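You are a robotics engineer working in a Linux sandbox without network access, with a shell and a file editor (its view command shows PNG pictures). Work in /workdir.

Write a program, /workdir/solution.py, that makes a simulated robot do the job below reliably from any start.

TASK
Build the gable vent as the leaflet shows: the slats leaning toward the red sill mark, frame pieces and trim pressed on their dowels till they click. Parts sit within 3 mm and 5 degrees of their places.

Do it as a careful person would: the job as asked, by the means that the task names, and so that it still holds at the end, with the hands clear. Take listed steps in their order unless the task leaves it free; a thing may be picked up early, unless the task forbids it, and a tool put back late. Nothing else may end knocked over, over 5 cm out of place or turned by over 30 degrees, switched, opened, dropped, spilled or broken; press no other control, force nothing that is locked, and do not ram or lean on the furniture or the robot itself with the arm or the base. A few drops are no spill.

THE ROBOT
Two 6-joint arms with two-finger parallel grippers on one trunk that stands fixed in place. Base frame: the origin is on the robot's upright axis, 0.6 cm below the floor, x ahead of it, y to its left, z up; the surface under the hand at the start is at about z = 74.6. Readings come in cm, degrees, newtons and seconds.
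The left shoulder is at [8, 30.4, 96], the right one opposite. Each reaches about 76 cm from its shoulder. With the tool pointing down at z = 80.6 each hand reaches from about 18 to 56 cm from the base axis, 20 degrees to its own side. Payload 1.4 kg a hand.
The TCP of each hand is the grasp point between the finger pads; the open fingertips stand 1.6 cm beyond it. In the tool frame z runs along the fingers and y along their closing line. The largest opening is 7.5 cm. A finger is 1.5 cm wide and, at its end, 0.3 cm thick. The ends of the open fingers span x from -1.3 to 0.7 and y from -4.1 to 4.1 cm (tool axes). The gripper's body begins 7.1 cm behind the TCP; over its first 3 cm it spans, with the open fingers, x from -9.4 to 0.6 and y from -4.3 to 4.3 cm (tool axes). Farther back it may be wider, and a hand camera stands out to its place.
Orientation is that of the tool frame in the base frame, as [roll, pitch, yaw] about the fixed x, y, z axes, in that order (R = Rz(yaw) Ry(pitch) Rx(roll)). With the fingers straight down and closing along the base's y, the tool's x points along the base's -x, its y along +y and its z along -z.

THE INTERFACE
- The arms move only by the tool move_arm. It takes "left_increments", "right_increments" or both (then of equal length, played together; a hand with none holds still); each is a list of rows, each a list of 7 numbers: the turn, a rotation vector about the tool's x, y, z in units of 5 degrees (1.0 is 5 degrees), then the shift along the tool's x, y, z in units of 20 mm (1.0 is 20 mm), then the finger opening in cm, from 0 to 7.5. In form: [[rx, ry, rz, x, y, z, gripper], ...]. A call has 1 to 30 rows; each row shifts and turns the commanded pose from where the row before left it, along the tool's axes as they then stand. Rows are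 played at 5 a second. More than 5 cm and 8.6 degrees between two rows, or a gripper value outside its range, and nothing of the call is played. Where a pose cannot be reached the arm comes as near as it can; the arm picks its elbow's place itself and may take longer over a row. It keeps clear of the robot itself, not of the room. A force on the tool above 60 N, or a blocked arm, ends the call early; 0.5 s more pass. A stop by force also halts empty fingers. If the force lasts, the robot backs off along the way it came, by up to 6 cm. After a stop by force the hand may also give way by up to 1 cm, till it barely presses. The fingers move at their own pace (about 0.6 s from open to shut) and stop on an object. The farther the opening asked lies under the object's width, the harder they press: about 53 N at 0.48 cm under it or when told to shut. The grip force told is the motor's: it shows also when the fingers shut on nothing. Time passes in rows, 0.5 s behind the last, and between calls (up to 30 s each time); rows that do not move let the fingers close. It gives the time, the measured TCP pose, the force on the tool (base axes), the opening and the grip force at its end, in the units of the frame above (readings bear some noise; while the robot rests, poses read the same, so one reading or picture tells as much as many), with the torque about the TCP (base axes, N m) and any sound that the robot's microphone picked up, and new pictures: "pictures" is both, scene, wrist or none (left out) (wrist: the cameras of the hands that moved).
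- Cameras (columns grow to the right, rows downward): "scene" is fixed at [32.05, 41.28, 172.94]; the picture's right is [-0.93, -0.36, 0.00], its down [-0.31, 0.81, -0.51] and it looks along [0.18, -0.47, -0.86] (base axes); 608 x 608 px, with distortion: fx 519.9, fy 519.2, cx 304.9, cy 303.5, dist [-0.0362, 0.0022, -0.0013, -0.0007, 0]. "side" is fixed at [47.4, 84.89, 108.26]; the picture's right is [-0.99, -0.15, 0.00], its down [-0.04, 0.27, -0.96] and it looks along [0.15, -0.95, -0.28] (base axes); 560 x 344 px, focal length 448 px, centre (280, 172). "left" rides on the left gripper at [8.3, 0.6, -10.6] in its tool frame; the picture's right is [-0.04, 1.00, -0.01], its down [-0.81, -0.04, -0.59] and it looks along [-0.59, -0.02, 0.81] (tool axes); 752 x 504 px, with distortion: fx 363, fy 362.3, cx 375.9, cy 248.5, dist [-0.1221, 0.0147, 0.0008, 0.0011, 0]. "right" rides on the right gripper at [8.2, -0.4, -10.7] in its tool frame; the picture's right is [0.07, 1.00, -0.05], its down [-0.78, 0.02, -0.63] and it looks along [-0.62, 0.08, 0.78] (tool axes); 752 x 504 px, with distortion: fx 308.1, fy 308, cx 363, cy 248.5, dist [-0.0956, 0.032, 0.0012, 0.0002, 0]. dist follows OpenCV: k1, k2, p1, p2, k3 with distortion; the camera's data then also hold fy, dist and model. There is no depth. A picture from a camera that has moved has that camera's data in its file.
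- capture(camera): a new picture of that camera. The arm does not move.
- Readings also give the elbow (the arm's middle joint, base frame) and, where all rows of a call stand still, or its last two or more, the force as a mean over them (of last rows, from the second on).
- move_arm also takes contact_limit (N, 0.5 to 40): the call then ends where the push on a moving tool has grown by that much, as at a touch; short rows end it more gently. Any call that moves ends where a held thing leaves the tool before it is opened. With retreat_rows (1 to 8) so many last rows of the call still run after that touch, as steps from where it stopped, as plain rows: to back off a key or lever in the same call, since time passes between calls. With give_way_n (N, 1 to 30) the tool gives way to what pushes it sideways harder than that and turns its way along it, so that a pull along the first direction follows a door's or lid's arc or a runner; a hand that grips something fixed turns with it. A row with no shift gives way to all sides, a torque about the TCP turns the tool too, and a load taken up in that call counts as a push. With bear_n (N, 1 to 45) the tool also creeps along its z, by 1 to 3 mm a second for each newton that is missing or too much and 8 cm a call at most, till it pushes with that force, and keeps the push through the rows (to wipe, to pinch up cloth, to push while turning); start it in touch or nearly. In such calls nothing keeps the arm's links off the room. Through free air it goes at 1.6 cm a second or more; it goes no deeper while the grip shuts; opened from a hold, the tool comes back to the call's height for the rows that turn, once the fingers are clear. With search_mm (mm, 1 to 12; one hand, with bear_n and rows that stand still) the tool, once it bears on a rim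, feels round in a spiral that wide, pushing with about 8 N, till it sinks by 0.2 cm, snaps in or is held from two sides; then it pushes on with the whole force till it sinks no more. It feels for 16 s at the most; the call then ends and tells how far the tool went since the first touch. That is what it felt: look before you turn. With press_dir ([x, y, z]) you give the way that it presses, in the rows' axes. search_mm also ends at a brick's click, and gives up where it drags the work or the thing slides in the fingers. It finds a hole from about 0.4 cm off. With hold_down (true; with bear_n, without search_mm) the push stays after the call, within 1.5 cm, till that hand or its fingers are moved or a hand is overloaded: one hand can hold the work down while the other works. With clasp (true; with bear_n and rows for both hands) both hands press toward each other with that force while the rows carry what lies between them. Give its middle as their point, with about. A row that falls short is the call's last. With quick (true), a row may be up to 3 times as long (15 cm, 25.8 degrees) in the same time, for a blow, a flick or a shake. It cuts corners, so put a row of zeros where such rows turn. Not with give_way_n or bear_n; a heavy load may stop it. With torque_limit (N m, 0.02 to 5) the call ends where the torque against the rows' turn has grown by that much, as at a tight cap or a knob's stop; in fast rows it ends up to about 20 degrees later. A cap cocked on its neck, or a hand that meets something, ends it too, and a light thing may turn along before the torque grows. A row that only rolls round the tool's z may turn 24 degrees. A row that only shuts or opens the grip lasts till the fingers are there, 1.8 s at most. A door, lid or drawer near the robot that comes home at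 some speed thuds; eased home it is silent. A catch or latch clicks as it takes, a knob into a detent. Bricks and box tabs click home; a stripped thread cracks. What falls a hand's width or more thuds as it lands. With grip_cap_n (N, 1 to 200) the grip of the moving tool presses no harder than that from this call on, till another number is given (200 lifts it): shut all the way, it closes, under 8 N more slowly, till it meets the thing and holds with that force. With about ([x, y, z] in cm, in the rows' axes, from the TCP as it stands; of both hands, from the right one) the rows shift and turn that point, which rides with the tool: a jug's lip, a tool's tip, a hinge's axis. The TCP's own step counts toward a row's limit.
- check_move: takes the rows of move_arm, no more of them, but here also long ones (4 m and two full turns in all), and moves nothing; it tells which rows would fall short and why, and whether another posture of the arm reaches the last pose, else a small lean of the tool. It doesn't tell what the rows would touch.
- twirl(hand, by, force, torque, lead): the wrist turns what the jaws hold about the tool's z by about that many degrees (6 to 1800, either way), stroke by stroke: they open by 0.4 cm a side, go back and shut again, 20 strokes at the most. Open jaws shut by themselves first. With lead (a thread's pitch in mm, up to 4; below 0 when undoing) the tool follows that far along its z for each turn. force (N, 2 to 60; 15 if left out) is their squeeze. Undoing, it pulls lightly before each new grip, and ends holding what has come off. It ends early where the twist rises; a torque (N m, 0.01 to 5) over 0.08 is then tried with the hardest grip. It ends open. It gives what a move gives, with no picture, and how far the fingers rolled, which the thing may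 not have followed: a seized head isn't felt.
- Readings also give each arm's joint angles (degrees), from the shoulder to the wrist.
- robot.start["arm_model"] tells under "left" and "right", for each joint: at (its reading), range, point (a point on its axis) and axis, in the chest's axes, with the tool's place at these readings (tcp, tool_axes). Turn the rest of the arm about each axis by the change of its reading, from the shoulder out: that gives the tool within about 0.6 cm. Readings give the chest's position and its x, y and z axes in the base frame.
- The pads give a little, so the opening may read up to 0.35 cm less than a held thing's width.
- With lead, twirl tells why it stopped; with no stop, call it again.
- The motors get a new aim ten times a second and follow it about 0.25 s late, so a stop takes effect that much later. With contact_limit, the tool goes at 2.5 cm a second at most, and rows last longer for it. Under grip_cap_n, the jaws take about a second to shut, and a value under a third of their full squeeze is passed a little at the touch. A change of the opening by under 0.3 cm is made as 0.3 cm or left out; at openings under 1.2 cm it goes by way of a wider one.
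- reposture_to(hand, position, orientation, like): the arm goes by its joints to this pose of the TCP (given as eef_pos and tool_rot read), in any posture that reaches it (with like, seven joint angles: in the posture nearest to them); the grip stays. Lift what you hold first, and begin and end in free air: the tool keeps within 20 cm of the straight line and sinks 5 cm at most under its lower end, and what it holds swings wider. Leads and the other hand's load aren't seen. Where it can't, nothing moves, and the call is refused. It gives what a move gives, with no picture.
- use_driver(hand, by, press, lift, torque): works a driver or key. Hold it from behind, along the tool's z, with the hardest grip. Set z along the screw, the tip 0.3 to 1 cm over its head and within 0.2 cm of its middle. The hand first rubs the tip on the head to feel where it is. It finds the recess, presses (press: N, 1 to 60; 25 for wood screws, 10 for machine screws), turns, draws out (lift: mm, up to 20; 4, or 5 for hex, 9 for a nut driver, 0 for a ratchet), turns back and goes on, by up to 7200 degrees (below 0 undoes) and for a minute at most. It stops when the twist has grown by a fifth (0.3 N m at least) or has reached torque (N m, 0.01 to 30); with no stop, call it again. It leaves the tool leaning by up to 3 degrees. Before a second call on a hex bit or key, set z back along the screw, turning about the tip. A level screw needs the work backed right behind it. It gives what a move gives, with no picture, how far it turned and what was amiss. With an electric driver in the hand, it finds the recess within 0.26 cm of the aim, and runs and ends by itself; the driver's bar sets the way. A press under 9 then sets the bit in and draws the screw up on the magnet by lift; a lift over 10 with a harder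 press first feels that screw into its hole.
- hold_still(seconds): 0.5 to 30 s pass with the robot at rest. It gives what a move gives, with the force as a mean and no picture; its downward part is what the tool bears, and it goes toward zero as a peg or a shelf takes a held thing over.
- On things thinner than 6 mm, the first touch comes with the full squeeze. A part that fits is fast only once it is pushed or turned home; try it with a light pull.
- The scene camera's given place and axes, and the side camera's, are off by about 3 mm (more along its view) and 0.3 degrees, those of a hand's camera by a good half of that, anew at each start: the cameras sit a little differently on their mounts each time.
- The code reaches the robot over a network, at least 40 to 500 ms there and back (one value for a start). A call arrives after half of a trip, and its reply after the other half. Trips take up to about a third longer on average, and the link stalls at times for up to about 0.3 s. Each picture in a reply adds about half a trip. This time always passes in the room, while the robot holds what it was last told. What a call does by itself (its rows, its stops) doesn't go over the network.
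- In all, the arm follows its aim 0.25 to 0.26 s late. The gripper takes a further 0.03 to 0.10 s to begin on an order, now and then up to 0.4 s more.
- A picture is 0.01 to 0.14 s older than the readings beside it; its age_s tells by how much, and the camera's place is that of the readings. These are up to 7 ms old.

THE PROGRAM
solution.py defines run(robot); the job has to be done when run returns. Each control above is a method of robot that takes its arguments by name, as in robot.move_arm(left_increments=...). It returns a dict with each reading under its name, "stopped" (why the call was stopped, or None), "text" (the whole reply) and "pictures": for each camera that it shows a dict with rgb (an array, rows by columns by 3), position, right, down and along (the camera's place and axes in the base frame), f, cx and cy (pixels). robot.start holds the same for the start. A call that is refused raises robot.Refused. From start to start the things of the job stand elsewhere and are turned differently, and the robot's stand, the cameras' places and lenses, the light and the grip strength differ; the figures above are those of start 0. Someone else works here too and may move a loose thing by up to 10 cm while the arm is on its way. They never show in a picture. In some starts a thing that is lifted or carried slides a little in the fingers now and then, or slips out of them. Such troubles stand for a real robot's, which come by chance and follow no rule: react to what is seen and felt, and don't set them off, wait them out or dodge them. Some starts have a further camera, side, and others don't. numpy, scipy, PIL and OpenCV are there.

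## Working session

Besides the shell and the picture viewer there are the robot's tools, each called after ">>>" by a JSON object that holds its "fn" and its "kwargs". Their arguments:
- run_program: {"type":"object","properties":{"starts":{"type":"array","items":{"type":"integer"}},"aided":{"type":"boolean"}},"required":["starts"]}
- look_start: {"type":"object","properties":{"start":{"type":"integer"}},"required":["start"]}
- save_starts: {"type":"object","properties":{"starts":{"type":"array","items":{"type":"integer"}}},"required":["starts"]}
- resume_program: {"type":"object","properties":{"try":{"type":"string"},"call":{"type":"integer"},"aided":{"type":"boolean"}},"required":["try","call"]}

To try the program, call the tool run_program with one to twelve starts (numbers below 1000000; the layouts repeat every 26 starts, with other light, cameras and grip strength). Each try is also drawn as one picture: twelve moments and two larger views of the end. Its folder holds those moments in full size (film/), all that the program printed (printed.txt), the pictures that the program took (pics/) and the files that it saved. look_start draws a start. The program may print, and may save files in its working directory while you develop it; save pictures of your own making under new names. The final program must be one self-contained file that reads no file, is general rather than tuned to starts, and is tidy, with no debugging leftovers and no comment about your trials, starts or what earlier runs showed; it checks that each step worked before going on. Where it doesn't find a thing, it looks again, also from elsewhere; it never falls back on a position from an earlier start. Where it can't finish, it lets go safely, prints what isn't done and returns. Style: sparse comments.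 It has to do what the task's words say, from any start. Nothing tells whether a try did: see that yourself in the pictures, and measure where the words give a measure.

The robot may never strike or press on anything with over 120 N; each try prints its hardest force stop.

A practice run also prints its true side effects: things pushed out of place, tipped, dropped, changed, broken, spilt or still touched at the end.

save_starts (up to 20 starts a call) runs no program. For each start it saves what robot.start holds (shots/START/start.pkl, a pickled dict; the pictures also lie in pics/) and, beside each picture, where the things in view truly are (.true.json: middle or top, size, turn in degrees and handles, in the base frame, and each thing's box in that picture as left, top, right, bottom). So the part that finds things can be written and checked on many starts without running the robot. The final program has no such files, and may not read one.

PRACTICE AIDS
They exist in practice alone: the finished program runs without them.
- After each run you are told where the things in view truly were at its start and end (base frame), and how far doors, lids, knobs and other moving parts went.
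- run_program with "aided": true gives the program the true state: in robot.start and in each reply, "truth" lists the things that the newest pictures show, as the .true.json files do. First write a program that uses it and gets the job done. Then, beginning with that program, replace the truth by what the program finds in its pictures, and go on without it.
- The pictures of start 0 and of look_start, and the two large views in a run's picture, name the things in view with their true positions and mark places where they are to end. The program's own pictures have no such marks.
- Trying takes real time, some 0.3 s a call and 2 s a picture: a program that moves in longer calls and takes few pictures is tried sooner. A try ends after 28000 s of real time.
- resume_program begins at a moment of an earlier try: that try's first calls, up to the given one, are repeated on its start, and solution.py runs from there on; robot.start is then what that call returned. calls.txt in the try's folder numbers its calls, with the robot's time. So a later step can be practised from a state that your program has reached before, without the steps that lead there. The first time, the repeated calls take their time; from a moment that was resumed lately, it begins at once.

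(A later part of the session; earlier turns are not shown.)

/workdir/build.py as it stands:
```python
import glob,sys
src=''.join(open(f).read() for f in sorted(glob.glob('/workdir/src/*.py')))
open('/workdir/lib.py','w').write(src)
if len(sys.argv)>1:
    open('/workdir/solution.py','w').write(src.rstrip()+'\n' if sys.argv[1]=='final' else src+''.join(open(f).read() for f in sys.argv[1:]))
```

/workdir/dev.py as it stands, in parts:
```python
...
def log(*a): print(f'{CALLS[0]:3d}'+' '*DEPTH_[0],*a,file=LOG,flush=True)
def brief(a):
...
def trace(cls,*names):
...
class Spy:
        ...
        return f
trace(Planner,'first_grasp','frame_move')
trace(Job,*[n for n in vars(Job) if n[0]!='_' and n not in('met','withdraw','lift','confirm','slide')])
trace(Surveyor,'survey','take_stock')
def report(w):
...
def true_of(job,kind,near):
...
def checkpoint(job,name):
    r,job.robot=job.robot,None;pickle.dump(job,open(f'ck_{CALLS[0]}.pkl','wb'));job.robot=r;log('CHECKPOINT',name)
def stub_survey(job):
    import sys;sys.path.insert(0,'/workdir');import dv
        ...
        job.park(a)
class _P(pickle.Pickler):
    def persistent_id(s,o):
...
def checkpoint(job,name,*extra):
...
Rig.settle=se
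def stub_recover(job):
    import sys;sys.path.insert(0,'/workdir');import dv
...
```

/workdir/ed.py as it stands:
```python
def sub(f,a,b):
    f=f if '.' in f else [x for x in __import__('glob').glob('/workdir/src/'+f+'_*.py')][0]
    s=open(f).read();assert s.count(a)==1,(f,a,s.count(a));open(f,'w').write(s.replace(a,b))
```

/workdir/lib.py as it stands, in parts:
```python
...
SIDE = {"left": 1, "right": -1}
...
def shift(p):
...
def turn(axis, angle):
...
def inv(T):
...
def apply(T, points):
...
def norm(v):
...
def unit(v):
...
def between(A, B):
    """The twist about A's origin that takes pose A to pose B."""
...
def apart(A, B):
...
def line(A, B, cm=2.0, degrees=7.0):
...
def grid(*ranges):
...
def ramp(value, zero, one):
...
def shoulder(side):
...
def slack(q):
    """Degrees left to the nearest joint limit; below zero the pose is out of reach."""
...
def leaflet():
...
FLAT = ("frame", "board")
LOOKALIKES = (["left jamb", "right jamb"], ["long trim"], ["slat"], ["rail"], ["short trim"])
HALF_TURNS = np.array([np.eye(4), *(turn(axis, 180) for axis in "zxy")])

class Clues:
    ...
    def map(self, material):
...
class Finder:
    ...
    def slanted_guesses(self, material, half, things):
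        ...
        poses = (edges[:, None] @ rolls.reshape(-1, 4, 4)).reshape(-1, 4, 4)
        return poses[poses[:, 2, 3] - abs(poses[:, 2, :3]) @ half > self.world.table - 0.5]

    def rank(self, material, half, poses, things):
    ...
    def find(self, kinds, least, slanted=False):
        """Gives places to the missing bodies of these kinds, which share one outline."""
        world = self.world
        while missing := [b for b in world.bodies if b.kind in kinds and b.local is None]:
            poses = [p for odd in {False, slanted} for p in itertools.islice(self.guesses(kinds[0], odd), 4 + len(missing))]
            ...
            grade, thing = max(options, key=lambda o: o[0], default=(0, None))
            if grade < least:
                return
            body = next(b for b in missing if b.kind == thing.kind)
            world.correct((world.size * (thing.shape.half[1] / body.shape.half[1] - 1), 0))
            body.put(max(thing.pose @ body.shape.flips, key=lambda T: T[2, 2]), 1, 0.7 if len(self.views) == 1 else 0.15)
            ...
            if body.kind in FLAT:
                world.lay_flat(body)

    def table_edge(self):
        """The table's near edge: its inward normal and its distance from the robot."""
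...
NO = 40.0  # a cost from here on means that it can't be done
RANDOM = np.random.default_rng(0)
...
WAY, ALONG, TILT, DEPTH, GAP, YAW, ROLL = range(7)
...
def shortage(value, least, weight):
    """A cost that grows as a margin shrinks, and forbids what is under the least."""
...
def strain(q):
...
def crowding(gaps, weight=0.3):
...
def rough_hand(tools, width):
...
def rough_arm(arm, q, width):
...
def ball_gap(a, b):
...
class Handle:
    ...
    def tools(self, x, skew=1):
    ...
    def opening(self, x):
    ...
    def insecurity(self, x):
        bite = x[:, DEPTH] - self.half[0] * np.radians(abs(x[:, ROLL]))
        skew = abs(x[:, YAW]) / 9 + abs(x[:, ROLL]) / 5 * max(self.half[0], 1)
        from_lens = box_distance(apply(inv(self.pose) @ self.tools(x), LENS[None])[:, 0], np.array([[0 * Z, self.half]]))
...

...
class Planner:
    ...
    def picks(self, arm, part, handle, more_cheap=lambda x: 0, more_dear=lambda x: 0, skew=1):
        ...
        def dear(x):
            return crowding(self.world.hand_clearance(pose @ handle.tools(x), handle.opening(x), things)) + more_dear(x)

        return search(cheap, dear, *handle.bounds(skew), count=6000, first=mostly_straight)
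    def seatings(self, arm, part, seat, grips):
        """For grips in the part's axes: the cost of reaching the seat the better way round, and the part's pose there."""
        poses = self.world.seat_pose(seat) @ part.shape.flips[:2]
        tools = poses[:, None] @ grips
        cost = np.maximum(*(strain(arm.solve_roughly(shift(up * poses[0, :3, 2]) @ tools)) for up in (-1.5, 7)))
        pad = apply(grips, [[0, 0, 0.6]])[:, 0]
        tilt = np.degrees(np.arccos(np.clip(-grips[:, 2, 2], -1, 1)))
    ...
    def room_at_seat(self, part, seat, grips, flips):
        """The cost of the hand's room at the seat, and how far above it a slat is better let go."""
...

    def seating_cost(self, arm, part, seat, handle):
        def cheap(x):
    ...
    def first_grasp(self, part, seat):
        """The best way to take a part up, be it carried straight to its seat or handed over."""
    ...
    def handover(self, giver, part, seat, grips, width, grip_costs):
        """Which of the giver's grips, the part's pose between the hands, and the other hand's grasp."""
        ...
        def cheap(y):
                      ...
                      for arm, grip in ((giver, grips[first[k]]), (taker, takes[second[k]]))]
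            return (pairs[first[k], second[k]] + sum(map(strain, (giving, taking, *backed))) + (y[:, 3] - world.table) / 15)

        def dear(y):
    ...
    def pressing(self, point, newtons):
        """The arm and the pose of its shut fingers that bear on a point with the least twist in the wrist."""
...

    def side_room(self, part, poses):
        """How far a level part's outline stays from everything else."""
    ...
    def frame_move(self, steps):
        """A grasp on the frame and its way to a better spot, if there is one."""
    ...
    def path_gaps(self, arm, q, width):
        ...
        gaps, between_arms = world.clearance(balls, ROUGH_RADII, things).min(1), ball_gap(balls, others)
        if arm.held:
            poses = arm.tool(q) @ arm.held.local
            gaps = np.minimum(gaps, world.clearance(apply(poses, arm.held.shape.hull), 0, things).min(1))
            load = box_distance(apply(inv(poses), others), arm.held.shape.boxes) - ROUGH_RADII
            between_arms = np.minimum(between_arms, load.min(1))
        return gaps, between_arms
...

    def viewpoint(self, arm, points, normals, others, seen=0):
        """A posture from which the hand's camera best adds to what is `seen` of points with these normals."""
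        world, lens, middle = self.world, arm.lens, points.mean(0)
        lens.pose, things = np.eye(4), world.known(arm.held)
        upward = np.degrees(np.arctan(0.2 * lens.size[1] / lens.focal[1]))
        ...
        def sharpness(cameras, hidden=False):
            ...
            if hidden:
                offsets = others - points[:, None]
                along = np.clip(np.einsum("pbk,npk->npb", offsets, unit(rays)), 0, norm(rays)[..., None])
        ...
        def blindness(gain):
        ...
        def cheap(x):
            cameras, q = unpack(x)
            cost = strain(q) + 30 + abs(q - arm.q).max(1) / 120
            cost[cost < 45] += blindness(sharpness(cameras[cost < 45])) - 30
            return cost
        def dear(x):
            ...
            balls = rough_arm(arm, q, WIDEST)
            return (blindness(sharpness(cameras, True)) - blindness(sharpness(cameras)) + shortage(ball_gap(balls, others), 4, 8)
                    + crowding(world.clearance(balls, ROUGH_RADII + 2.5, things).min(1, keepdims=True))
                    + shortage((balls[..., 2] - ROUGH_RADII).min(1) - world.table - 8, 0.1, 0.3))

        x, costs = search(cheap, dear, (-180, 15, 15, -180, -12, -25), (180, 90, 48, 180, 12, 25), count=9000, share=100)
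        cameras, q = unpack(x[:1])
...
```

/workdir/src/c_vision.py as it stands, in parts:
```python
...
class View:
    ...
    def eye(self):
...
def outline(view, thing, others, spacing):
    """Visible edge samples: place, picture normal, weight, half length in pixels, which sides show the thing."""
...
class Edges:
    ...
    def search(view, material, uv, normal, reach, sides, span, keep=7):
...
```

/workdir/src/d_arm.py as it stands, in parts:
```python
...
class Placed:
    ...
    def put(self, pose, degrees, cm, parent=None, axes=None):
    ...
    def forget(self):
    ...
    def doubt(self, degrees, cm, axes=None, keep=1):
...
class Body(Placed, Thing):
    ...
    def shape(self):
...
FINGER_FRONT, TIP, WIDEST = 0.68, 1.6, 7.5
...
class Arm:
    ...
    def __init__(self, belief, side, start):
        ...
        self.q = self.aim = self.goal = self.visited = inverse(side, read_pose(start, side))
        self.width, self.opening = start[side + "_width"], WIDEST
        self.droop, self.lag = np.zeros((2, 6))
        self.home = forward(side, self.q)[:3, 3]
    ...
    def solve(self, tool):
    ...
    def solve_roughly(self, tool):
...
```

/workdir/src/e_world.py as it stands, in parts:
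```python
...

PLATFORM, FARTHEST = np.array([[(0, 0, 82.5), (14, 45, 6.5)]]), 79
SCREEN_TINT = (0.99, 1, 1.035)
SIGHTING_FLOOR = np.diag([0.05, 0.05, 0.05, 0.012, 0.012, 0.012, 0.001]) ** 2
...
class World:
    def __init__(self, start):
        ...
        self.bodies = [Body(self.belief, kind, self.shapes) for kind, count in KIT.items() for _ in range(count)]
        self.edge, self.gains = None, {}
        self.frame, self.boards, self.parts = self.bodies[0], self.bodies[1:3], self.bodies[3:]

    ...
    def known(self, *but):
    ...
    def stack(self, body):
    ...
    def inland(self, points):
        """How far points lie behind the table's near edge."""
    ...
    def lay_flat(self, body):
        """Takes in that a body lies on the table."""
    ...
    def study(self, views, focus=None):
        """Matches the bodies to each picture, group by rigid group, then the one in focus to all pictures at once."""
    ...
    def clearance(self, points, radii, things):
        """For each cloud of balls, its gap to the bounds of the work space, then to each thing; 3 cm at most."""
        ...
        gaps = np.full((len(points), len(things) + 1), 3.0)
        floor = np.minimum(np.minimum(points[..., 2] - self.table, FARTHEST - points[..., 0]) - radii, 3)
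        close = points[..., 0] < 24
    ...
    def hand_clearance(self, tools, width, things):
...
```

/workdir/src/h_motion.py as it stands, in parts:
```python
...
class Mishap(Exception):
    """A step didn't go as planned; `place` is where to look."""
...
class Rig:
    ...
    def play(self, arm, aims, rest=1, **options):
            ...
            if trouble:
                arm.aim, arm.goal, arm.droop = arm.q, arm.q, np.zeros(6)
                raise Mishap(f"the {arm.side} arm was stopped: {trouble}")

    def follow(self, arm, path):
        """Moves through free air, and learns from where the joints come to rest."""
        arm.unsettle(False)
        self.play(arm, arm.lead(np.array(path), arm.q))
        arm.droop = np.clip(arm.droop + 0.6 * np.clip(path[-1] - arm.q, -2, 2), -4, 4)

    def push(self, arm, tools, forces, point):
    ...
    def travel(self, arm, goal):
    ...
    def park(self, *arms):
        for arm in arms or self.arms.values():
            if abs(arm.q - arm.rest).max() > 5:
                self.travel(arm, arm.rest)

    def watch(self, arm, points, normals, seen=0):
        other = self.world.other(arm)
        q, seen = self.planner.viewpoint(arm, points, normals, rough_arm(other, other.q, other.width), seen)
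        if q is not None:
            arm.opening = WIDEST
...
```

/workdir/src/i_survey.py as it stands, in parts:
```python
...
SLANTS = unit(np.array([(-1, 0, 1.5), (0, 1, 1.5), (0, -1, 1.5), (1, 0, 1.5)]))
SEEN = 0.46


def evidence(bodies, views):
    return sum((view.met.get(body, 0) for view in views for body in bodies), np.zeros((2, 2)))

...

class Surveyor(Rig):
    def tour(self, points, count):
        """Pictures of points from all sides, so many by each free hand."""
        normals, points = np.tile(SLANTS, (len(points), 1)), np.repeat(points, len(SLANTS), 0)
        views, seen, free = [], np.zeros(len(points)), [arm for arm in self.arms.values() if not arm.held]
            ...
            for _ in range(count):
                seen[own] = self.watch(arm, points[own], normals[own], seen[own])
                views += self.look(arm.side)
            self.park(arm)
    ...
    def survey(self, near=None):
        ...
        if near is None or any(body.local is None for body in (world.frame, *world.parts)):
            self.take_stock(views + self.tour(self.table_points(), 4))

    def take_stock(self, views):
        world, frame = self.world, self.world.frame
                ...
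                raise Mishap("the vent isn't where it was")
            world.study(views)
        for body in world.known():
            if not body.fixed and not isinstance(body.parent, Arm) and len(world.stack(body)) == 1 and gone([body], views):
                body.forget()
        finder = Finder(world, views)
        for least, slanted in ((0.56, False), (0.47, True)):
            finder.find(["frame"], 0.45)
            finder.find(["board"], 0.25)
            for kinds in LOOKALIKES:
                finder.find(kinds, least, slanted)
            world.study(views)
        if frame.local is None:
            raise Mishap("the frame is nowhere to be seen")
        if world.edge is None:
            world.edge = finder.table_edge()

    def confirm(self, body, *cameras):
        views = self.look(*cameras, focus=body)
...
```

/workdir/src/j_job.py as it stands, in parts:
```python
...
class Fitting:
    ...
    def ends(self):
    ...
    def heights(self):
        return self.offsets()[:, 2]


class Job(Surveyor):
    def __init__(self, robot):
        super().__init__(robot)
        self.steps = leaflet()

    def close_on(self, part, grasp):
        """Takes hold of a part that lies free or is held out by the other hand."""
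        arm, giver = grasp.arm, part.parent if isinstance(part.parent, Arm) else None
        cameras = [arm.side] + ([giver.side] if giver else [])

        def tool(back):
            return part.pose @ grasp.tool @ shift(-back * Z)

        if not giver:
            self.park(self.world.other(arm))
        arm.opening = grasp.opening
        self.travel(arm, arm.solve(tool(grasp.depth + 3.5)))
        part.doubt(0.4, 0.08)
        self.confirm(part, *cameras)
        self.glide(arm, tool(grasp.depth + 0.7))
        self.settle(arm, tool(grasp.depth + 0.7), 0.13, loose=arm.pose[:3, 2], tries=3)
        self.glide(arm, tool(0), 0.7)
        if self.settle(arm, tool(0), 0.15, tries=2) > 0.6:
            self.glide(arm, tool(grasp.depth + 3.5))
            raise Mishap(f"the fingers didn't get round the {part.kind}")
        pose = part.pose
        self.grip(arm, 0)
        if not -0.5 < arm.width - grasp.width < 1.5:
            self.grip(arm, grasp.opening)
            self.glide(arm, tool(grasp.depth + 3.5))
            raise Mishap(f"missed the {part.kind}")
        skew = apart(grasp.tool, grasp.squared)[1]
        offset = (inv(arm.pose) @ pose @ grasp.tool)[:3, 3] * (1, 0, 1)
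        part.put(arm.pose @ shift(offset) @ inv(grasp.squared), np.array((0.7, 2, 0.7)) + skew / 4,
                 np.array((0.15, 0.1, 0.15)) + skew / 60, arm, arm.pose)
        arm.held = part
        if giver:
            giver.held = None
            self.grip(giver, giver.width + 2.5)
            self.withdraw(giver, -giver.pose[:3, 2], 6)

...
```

View /workdir/v/a.png

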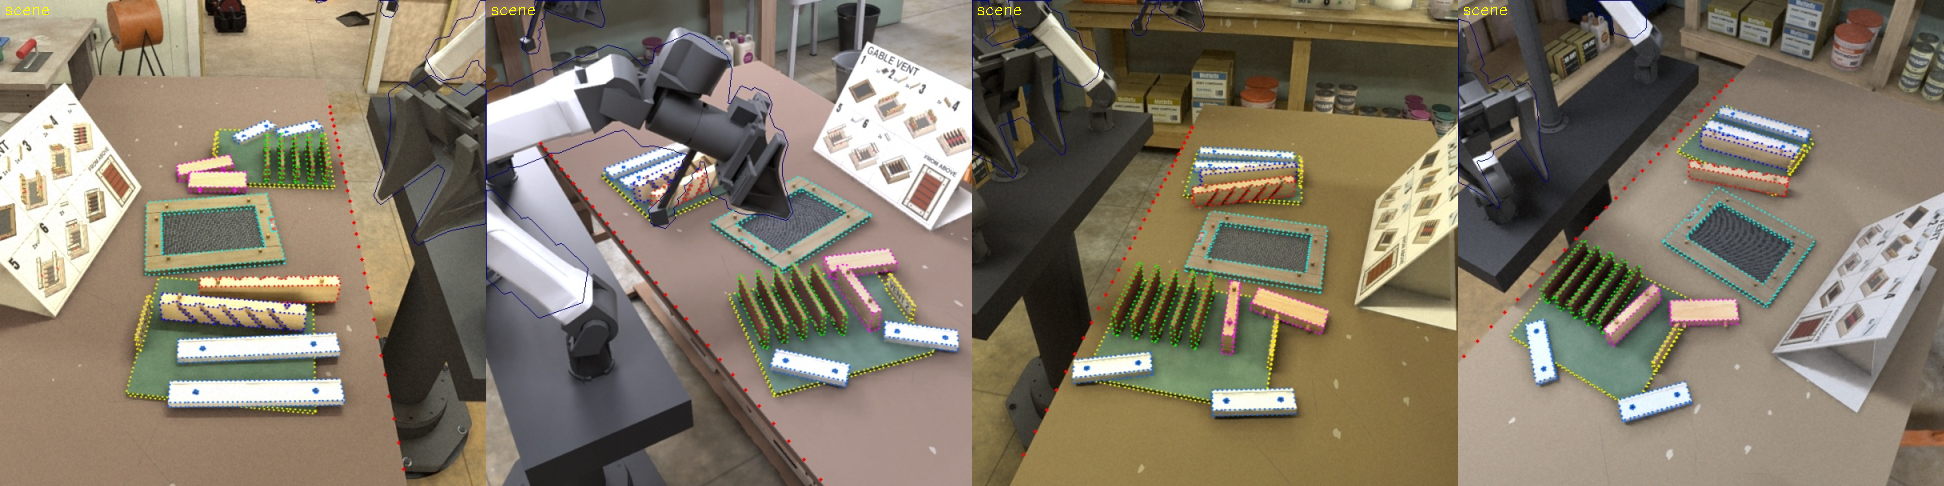

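View /workdir/v/m.png

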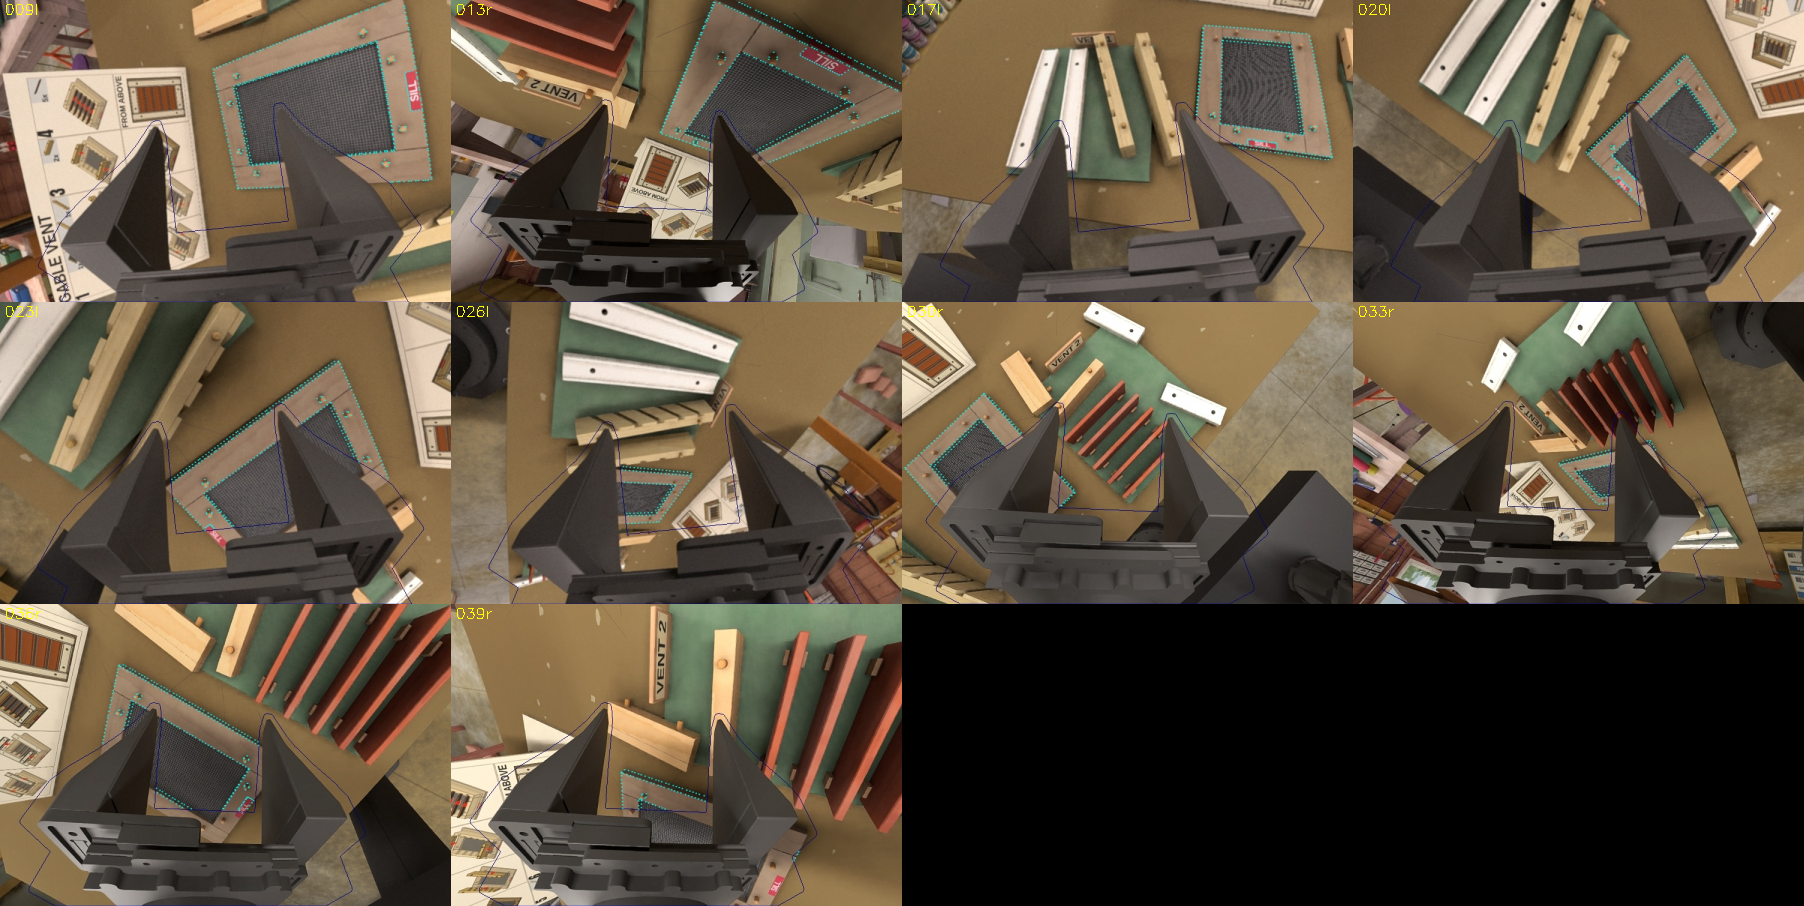

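```bash
cd /workdir && python3 - <<'E'
from ed import sub
# bounds
sub('e','''PLATFORM, FARTHEST = np.array([[(0, 0, 82.5), (14, 45, 6.5)]]), 79
''','''PLATFORM = np.array([[(0, 0, 82.5), (14, 45, 6.5)]])
''')
sub('e','FARTHEST - points','self.farthest - points')
sub('e','''        self.edge, self.gains = None, {}
''','''        # The arms stay short of what may stand behind the farthest thing of the kit.
        self.edge, self.farthest, self.gains = None, 62, {}
''')
sub('i','''        for least, slanted in ((0.56, False), (0.47, True)):
            finder.find(["frame"], 0.45)
            finder.find(["board"], 0.25)
            for kinds in LOOKALIKES:
                finder.find(kinds, least, slanted)
            world.study(views)
''','''        world.study(views)
        for slanted, (kinds, least) in itertools.product((False, True), SEARCHES):
            if finder.find(kinds, least - 0.08 * slanted, slanted):
                world.study(views)
''')
sub('i','''            world.edge = finder.table_edge()
''','''            world.edge = finder.table_edge()
        world.farthest = max(world.farthest, *(apply(b.pose, b.shape.hull)[:, 0].max() + 2 for b in world.known()))
''')
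sub('i','''            world.study(views)
        for body in''','''        for body in''')
sub('i','''SEEN = 0.46
''','''SEEN = 0.46
SEARCHES = [(["frame"], 0.5), (["board"], 0.3), (["left jamb", "right jamb"], 0.56), (["slat"], 0.56), (["long trim"], 0.56),
            (["rail"], 0.56), (["short trim"], 0.56)]
''')
sub('f','''LOOKALIKES = (["left jamb", "right jamb"], ["long trim"], ["slat"], ["rail"], ["short trim"])
''','')
sub('f','''which share one outline."""
        world = self.world
''','''which share one outline; tells whether it found any."""
        world, found = self.world, False
''')
sub('f','''            if grade < least:
                return
            body = next(b for b in missing if b.kind == thing.kind)
''','''            if grade < least:
                break
            body, found = next(b for b in missing if b.kind == thing.kind), True
''')
sub('f','''                world.lay_flat(body)
''','''                world.lay_flat(body)
        return found
''')
sub('f','''        return poses[poses[:, 2, 3] - abs(poses[:, 2, :3]) @ half > self.world.table - 0.5]
''','''        return poses[poses[:, 2, 3] - abs(poses[:, 2, :3]) @ half > self.world.table - 0.5][-80000:]
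''')
sub('i','''seen[own] = self.watch(arm, points[own], normals[own], seen[own])
''','''seen[own] = self.watch(arm, points[own], normals[own], 15, seen[own])
''')
# viewpoints
sub('g','''def viewpoint(self, arm, points, normals, others, seen=0):
        """A posture from which the hand's camera best adds to what is `seen` of points with these normals."""
        world, lens, middle = self.world, arm.lens, points.mean(0)
''','''def viewpoint(self, arm, points, normals, headroom, seen, postures):
        """A posture that best adds to what is `seen` of points with these normals, clear of the other arm's postures."""
        world, lens, middle = self.world, arm.lens, points.mean(0)
        other = world.other(arm)
        others = rough_arm(other, np.array([other.q, *postures]), other.width)
''')
sub('g','offsets = others - points','offsets = others[len(others) // 2] - points')
sub('g','''            return (blindness(sharpness(cameras, True)) - blindness(sharpness(cameras)) + shortage(ball_gap(balls, others), 4, 8)
''','''            return (blindness(sharpness(cameras, True)) - blindness(sharpness(cameras))
                    + shortage(ball_gap(balls[:, None], others).min(1), 2, 6)
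''')
sub('g','''world.table - 8, 0.1, 0.3))

        x, costs = search(cheap, dear, (-180, 15, 15,''','''world.table - headroom, 0.1, 0.3))

        x, costs = search(cheap, dear, (-180, 15, 15,''')
sub('g','''            cost = strain(q) + 30 + abs(q - arm.q).max(1) / 120
''','''            hands = rough_hand(cameras @ inv(arm.camera.local), WIDEST)[:, ::6]
            cramped = (hands[..., 2].min(1) < world.table + headroom) | (norm(hands[:, :, None] - others[0, ::3]).min((1, 2)) < 7)
            cost = strain(q) + 30 + abs(q - arm.q).max(1) / 120 + NO * cramped
''')
sub('h','''    def watch(self, arm, points, normals, seen=0):
        other = self.world.other(arm)
        q, seen = self.planner.viewpoint(arm, points, normals, rough_arm(other, other.q, other.width), seen)
''','''    def watch(self, arm, points, normals, headroom, seen=0, postures=()):
        q, seen = self.planner.viewpoint(arm, points, normals, headroom, seen, postures)
''')
sub('h','''            if abs(arm.q - arm.rest).max() > 5:
                self.travel(arm, arm.rest)
''','''            if arm.held:
                self.travel(arm, arm.solve(shift(8 * Z) @ self.planner.resting_place(arm)))
            elif abs(arm.q - arm.rest).max() > 5:
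                self.travel(arm, arm.rest)
''')
sub('h','''                arm.aim, arm.goal, arm.droop = arm.q, arm.q, np.zeros(6)
                raise Mishap(f"the {arm.side} arm was stopped: {trouble}")
''','''                arm.aim, arm.goal, arm.droop = arm.q, arm.q, np.zeros(6)
            for hand in self.arms.values():
                if hand.held and hand.width < hand.clasp / 2:
                    part, hand.held = hand.held, None
                    part.forget()
                    raise Mishap(f"the {part.kind} slipped out of the fingers", hand.pose[:3, 3])
            if trouble:
                raise Mishap(f"the {arm.side} arm was stopped: {trouble}", arm.pose[:3, 3])
''')
sub('d','''        self.width, self.opening = start[side + "_width"], WIDEST
''','''        self.width, self.opening, self.clasp = start[side + "_width"], WIDEST, 0.0
''')
# grasps
sub('g','''skew = abs(x[:, YAW]) / 9 +''','''skew = abs(x[:, YAW]) * self.half[1] / 60 +''')
sub('g','''            return crowding(self.world.hand_clearance(pose @ handle.tools(x), handle.opening(x), things)) + more_dear(x)
''','''            tools, unrolled = pose @ handle.tools(x), pose @ handle.tools(x * (np.arange(7) != ROLL))
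            squared = apply(shift(0.4 * Z) @ unrolled @ inv(handle.tools(x, 0)), part.shape.hull)
            swept = ramp(self.world.clearance(squared, 0, self.world.known(part))[:, 1:], -0.1, -0.5).sum(1)
            return crowding(self.world.hand_clearance(tools, handle.opening(x), things)) + 5 * swept + more_dear(x)
''')
sub('g','''        cost = np.maximum(*(strain(arm.solve_roughly(shift(up * poses[0, :3, 2]) @ tools)) for up in (-1.5, 7)))
''','''        up, threaded = poses[0, :3, 2], part.kind in ("rail", "short trim")
        steps = (-1.5 * up, (2 * part.shape.half[2] + 2) * up + (0.4 + threaded) * X)
        cost = np.maximum(*(strain(arm.solve_roughly(shift(step) @ tools)) for step in steps))
''')
sub('g','''            return (pairs[first[k], second[k]] + sum(map(strain, (giving, taking, *backed))) + (y[:, 3] - world.table) / 15)
''','''            return (pairs[first[k], second[k]] + sum(map(strain, (giving, taking, *backed))) + (y[:, 3] - world.table) / 10
                    + 4 * ramp(world.inland(y[:, 1:4]), 14, 2))
''')
sub('g','''    def side_room(''','''    def resting_place(self, arm):
        """A pose of the hand in which it can let go of its part, just above the table and the boards."""
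        world, part = self.world, arm.held
        grip, things = inv(part.local), world.known(part)

        def unpack(x):
            poses = turn("z", x[:, 3]) @ turn("y", 90 * x[:, 0].astype(int))
            poses[:, :3, 3] = np.c_[x[:, 1], x[:, 2] * SIDE[arm.side], world.table + 1 + abs(poses[:, 2, :3]) @ part.shape.half]
            return poses

        def cheap(x):
            reach = sum(strain(arm.solve_roughly(shift(up * Z) @ unpack(x) @ grip)) for up in (0, 8))
            return reach + shortage(world.inland(unpack(x)[:, :3, 3]), 7, 20) + norm(x[:, 1:3] - (42, 30)) / 10

        def dear(x):
            return (crowding(world.clearance(apply(unpack(x), part.shape.hull), 0, things))
                    + crowding(world.hand_clearance(unpack(x) @ grip, arm.width + 1.5, things)))

        return unpack(search(cheap, dear, (0, 25, 8, -180), (3.99, 60, 58, 180), 12000, fixed=1)[0][:1])[0] @ grip

    def side_room(''')
s=open('src/j_job.py').read()
s=s[:s.index('class Job(')]+'''class Job(Surveyor):
    def __init__(self, robot):
        super().__init__(robot)
        self.steps = leaflet()
        self.seats = list(itertools.chain(*self.steps))

    def build(self):
        self.persist(self.bring_frame)
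        for seat in self.seats:
            self.persist(self.fill, seat)
        self.park()

    def persist(self, step, *args):
        mishap = None
        for attempt in range(9):
            try:
                for arm in self.arms.values():
                    if arm.held and attempt % 2 == 0:
                        self.set_down(arm)
                if mishap or self.world.edge is None:
                    self.survey(mishap and mishap.place)
                return step(*args)
            except Mishap as error:
                print(mishap := error)
        raise mishap

    def fill(self, seat):
        fitting = self.occupant(seat)
        if not fitting:
            arm = next((arm for arm in self.arms.values() if arm.held), None) or self.fetch(seat)
            fitting = self.mount(self.get_ready(arm, seat), seat)
        self.secure(fitting)
        seat.part = fitting.part

    def occupant(self, seat):
        for part in self.world.known():
            if part.kind == seat.kind and not isinstance(part.parent, Arm):
                for fitting in (Fitting(self.world, seat, part, flip) for flip in part.shape.flips[:2]):
                    if fitting.entered():
                        return fitting
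        return None

    def close_on(self, part, grasp):
        """Takes hold of a part that lies free or is held out by the other hand."""
        world, arm, giver = self.world, grasp.arm, part.parent if isinstance(part.parent, Arm) else None

        def tool(back):
            return part.pose @ grasp.tool @ shift(-back * Z)

        if not giver:
            self.park(world.other(arm))
        arm.opening, planned = grasp.opening, part.middle
        self.travel(arm, arm.solve(tool(grasp.depth + 3.5)))
        part.doubt(0.4, 0.08)
        views = self.confirm(part, arm.side, *[giver.side] if giver else [])
        neighbours = [b for b in world.known(part, *world.boards) if norm(b.middle - planned) < 20 and not self.surveyed]
        if not giver and (norm(part.middle - planned) > 1 or any(gone([b], views) for b in neighbours)):
            raise Mishap(f"things have moved near the {part.kind}", planned)
        try:
            self.glide(arm, tool(grasp.depth + 0.7))
            self.settle(arm, tool(grasp.depth + 0.7), 0.13, loose=arm.pose[:3, 2], tries=3)
            self.glide(arm, tool(0), 0.7)
            if self.settle(arm, tool(0), 0.15, tries=2) > 0.6:
                raise Mishap(f"the fingers didn't get round the {part.kind}", planned)
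            pose = part.pose
            self.grip(arm, 0)
            if not -0.5 < arm.width - grasp.width < 1.5:
                raise Mishap(f"missed the {part.kind}", planned)
        except Mishap:
            self.grip(arm, grasp.opening)
            self.withdraw(arm, -arm.pose[:3, 2], grasp.depth + 3.5)
            raise
        skew = apart(grasp.tool, grasp.squared)[1]
        offset = (inv(arm.pose) @ pose @ grasp.tool)[:3, 3] * (1, 0, 1)
        part.put(arm.pose @ shift(offset) @ inv(grasp.squared), np.array((0.7, 2, 0.7)) + skew / 4,
                 np.array((0.15, 0.1, 0.15)) + skew / 60, arm, arm.pose)
        arm.held, arm.clasp, self.surveyed = part, min(arm.width, grasp.width), False
        if giver:
            self.let_go(giver, 2.5)
            self.withdraw(giver, -giver.pose[:3, 2], 6)

    def let_go(self, arm, wider):
        arm.held = None
        self.grip(arm, arm.width + wider)

    def withdraw(self, arm, direction, distance):
        """Moves straight out, then bends toward the shoulder as far as the reach demands."""
        home = unit((shoulder(arm.side) - arm.pose[:3, 3]) * (1, 1, 0))
        share = np.linspace(0, 1, int(distance / 1.2) + 3)[1:, None]
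        paths = [arm.solve(shift(part * distance * (share * direction + share ** 2 * bend * home)) @ arm.pose)
                 for part in (1, 0.6, 0.3) for bend in (0, 0.2, 0.5, 1)]
        self.follow(arm, next((p for p in paths if slack(p).min() > min(0, slack(arm.q) - 1)), paths[-1]))

    def set_down(self, arm):
        part, tool = arm.held, self.planner.resting_place(arm)
        self.travel(arm, arm.solve(shift(8 * Z) @ tool))
        self.glide(arm, shift(-0.6 * Z) @ tool, 0.7)
        part.forget()
        self.let_go(arm, 1.5)
        self.withdraw(arm, unit(Z - arm.pose[:3, 2]), 8)

    def bring_frame(self):
        frame = self.world.frame
        for _ in range(5):
            grasp, way = self.planner.frame_move(self.steps)
            if grasp is None:
                return
            arm = grasp.arm
            self.close_on(frame, grasp)
            goal = shift((self.world.table + frame.shape.half[2] - way[-1, 2, 3]) * Z) @ way[-1]
            stops = [frame.pose, *way, goal]
            try:
                self.follow(arm, arm.solve(np.vstack([line(a, b, 1.2, 4) for a, b in zip(stops, stops[1:])]) @ inv(frame.local)))
            finally:
                frame.put(goal, (0.02, 0.02, 3), (0.7, 0.7, 0.02))
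                self.let_go(arm, grasp.opening - arm.width)
                self.withdraw(arm, unit(Z - arm.pose[:3, 2]), 9)
            self.confirm(frame, arm.side, "scene")

    def fetch(self, seat):
        seated = [other.part for other in self.seats]
        parts = [part for part in self.world.known(*seated) if part.kind == seat.kind]
        options = [(grasp, part) for part in parts if (grasp := self.planner.first_grasp(part, seat)) and grasp.cost < NO]
        if not options:
            raise Mishap(f"no grasp on a {seat.kind}", parts[0].middle if parts else None)
        grasp, part = min(options, key=lambda o: o[0].cost)
        self.close_on(part, grasp)
        self.withdraw(grasp.arm, Z, 7)
        return grasp.arm

    def get_ready(self, arm, seat):
        """Passes the part from hand to hand till one holds it so that it can be seated."""
        part = arm.held
        for limit in (14, 20, 30, NO):
            part.doubt((0.5, 3, 0.5), (0.25, 0.05, 0.25), arm.pose)
            self.confirm(part, arm.side, "scene")
            cost = self.planner.seating(arm, seat)[0]
            if cost < limit:
                return arm
            _, pose, grasp = self.planner.handover(arm, part, seat, inv(part.local)[None], arm.width, np.zeros(1))
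            if grasp.cost >= NO > cost:
                return arm
            if grasp.cost >= NO or limit == NO:
                raise Mishap(f"no way to hand the {part.kind} over", part.middle)
            self.travel(arm, arm.solve(pose @ inv(part.local)))
            part.doubt((0.5, 3, 0.5), (0.2, 0.05, 0.2), arm.pose)
            self.confirm(part, arm.side, "scene")
            if norm(apply(part.pose, part.shape.hull) - apply(pose, part.shape.hull)).max() < 2:
                self.close_on(part, grasp)
                self.park(arm)
                arm = grasp.arm

    def mount(self, arm, seat):
        """Sets the held part onto its dowels or into its slots, and lets go."""
        world, part, helper = self.world, arm.held, self.world.other(arm)
        _, flip, release = self.planner.seating(arm, seat)
        fitting, self.sounds = Fitting(world, seat, part, flip), ""
        self.park(helper)
        self.travel(arm, arm.solve(fitting.tool(fitting.top + 2.5)))
        spots = grid((-1, 1), (-1, -0.5, 0.5, 1), (-1, 1))
        sides = unit(spots * (1, 0.2, 0) @ fitting.pose(0)[:3, :3].T + 0.8 * Z)
        postures = [arm.solve(fitting.tool(height)) for height in (fitting.top, -1)]
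        self.watch(helper, apply(fitting.pose(fitting.top), spots * part.shape.half), sides, 8, postures=postures)
        try:
            self.insert(arm, fitting, release + 0.2)
        except Mishap:
            self.withdraw(arm, fitting.up, fitting.top + 3)
            raise
        part.put(fitting.pose(0.2 if fitting.pins else 0), (1, 0.3, 0.1), (0.03, 0.05, 0.3 + release), world.frame)
        self.let_go(arm, 0.8)
        part.fixed = bool(fitting.pins and CLICK.search(self.sounds))
        self.withdraw(arm, fitting.up, 7)
        self.check(part, 0.5)
        return fitting

    def check(self, part, doubt):
        """Looks with both hands at a part and at the frame, either of which may have been shifted."""
        frame = self.world.frame
        if isinstance(part.parent, Arm):
            part.doubt(doubt * np.array((0.5, 4, 0.5)), doubt * np.array((0.35, 0.04, 0.35)), part.parent.pose)
        frame.doubt((0, 0, 0.5 * doubt), (0.2 * doubt, 0.2 * doubt, 0))
        if gone(self.world.stack(frame), self.confirm(part, *self.arms)):
            raise Mishap("the frame has moved", frame.middle)

    def insert(self, arm, fitting, last):
        self.check(fitting.part, 1.3)
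        first = max((1, -1), key=lambda end: slack(arm.solve(fitting.tool(fitting.top + 1, 4 * end))))
        for attempt in range(12):
            height = fitting.heights().max()
            if height < last + (0.4 if fitting.pins else 0.9):
                return
            if self.planner.seating(arm, fitting.seat)[0] > NO + 15:
                break
            outside, end = 0 < fitting.walls < height + 0.25, first * (-1) ** (attempt // 2)
            if outside or fitting.pins:
                height, lean = (fitting.walls, (4 * end, -0.25 * end)) if outside else (fitting.pins, ())
                if attempt == 0 or outside:
                    self.glide(arm, fitting.tool(height + 0.8, *lean), 0.6)
                    self.settle(arm, fitting.tool(height + 0.45, *lean), 0.12, fitting.ends, fitting.up, 3)
                    self.check(fitting.part, 0.25)
                stray = shift(RANDOM.normal(0, 0.012 * attempt, 3) * (1, 1, 0))
                self.settle(arm, stray @ fitting.tool(height + 0.2, *lean), 0.07 + 0.03 * outside, fitting.ends, fitting.up, 10)
            if outside:
                self.push(arm, [fitting.tool(height - depth, tilt * end, along * end) for depth, tilt, along in THREADING],
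                          np.zeros((len(THREADING), 3)), Z)
                height -= THREADING[-1][0]
            goal = fitting.pins + 0.6 if 0 < fitting.pins < height - 1 else last
            self.slide(arm, fitting, height, goal, (3.5 if goal == last and fitting.pins else 1.5) + attempt / 2)
            self.check(fitting.part, 1)
        raise Mishap(f"the {fitting.seat.name} doesn't go in", self.world.frame.middle)

    def slide(self, arm, fitting, start, end, newtons):
        """Pushes a part in along its way, and eases off where it has got to."""
        share = np.linspace(0, 1, 7 + int(start - end))[1:]
        self.push(arm, [fitting.tool(start + (end - start) * s ** 1.3) for s in share],
                  -np.outer(newtons * share ** 2.5, fitting.up), fitting.ends.mean(0))
        height = np.clip(fitting.heights().mean() + 0.1, end, fitting.top)
        self.push(arm, [fitting.tool(height)] * 2, -np.outer((newtons / 2, 0.3), fitting.up), fitting.ends.mean(0))

    def secure(self, fitting):
        """Presses a part home: till it clicks or, a slat, till it is seen to be down."""
        part = fitting.part
        (centre, half), holes = part.shape.boxes[0], part.shape.holes
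        span = holes[0] if fitting.pins else 0.6 * half * Y
        for share, most in ((0, 52), (1, 36), (-1, 36), (0, 60)):
            if part.fixed or not fitting.pins and fitting.heights().max() < 0.2:
                break
            place = span * (1, share, 0) + (centre + half) * Z
            part.fixed = self.press(fitting, place, range(12, most + 1, 8) if fitting.pins else (3, most / 6))
            part.doubt((1, 0.2, 0), (0, 0, 0.2))
            self.check(part, 0.5)
        if not part.fixed and fitting.heights().max() > (0.1 if fitting.pins else 0.3):
            raise Mishap(f"the {fitting.seat.name} isn't home", part.middle)
        if fitting.pins:
            part.put(fitting.pose(0), 0.15, 0.03, self.world.frame)
        else:
            part.put(part.pose, (0.3, 1.5, 0.3), 0.06, self.world.frame)
        part.fixed = True

    def press(self, fitting, place, forces):
        """Bears on a place of a part with the shut fingers, harder and harder; tells whether it clicked."""
        part = fitting.part
        cost, arm, tool = self.planner.pressing(apply(part.pose, place), forces[-1] * 0.7)
        if cost >= NO:
            raise Mishap(f"no way to press the {part.kind}", part.middle)
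        grip, point = inv(part.pose) @ tool, apply(inv(tool) @ part.pose, place)
        self.park(self.world.other(arm))
        arm.opening = 0
        self.travel(arm, arm.solve(shift(4 * Z) @ tool))
        self.confirm(part, arm.side)
        if not fitting.entered():
            raise Mishap(f"the {fitting.seat.name} has left its place", part.middle)
        tool, self.sounds, newtons = part.pose @ grip, "", 0
        try:
            self.glide(arm, shift(0.7 * Z) @ tool)
            self.settle(arm, shift(0.3 * Z) @ tool, 0.12, loose=Z, tries=3)
            for force in forces:
                self.push(arm, [tool] * 3, -np.outer(np.linspace(newtons, force, 3), Z), point)
                newtons = force
                if CLICK.search(self.sounds):
                    break
            self.push(arm, [tool] * 7, -np.outer(np.linspace(newtons, 0, 7), Z), point)
        except Mishap as mishap:
            print(mishap)
        self.withdraw(arm, Z, 7)
        return bool(CLICK.search(self.sounds))

    def give_up(self):
        for step, arm in itertools.product((self.set_down, self.park), self.arms.values()):
            try:
                if arm.held or step == self.park:
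                    step(arm)
            except (Mishap, self.robot.Refused) as error:
                print(error)


def run(robot):
    job = Job(robot)
    try:
        job.build()
    except (Mishap, robot.Refused) as error:
        print("Stopping:", error)
        job.give_up()
    missing = [seat.name for seat in job.seats if not seat.part]
    print("Not done: " + ", ".join(missing) if missing else "The vent is built.")


'''
s=s.replace('''        return self.offsets()[:, 2]
''','''        return self.offsets()[:, 2]

    def entered(self):
        return (abs(self.offsets()) < (0.45, 0.45, 0.85 * self.pins or 3)).all()
''')
open('src/j_job.py','w').write(s)
sub('g','''    def seating_cost(''','''    def seating(self, arm, seat):
        """For the part as it is held: the cost of seating it, its way round, and the height at which to let go."""
        part, grips = arm.held, inv(arm.held.local)[None]
        reach, flips = self.seatings(arm, part, seat, grips)
        room, heights = self.room_at_seat(part, seat, grips, flips)
        return reach[0] + room[0], part.shape.flips[flips[0]], heights[0]

    def seating_cost(''')
sub('g',"the cost of reaching the seat the better way round, and the part's pose there.","the cost of reaching the seat the better way round, and which way that is.")
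sub('i','''class Surveyor(Rig):
''','''class Surveyor(Rig):
    surveyed = False

''')
sub('i','''            self.take_stock(views + self.tour(self.table_points(), 4))
''','''            self.take_stock(views + self.tour(self.table_points(), 4))
        self.surveyed = True
''')
s=open('dev.py').read()
s=s.replace("n not in('met','withdraw','lift','confirm','slide')","n not in('withdraw','slide','let_go','check','occupant','persist','build','secure','insert')").replace("trace(Planner,'first_grasp','frame_move')","trace(Planner,'frame_move')")
for a,b in (('def stub_survey','class _P'),('def stub_recover','_he=')):
    s=s[:s.index(a)]+s[s.index(b):]
s+='''_fi=Job.persist
def fi(self,step,*a):
    if a: checkpoint(self,a[0].name)
    _fi(self,step,*a)
    if a: log('truth',true_of(self,a[0].kind,a[0].part.middle),true_of(self,'frame',0))
Job.persist=fi
_bf=Job.bring_frame
def bf(self):
    if not hasattr(self,'rep'): self.rep=1;log(report(self.world));checkpoint(self,'surveyed')
    _bf(self)
Job.bring_frame=bf
_sg=Planner.seating
def sg(self,*a):
    import sys;r=_sg(self,*a)
    if sys._getframe(1).f_code.co_name=='get_ready' or r[0]>NO: log(f'seating {r[0]:.1f} rel {r[2]}')
    return r
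Planner.seating=sg
_tr=World.trace
def tr_(self,v,b,*a):
    l=b.local;r=_tr(self,v,b,*a);log('TRACE',r,between(np.eye(4),inv(l)@b.local));return r
World.trace=tr_
_fd=Finder.find
def fd(self,*a):
    k=self.world.known();r=_fd(self,*a)
    if self.world.edge is not None:
        for b in self.world.known(*k): log('found',brief(b),f'{b.grade:.2f}',b.pose[2,:3])
    return r
Finder.find=fd
def print(*a):
    if not isinstance(a[0],Mishap): log('PRINT',*a)
_run=run
@guarded
def run(robot):
    _run(Spy(robot));import resource;log(f'END {time.time()-T0:.0f}s {time.process_time():.0f}cpu MB',resource.getrusage(0).ru_maxrss//1024)
'''
open('dev.py','w').write(s)
E
python3 build.py dev.py; python3 -c "import lib"
```

```text
(no output)
```

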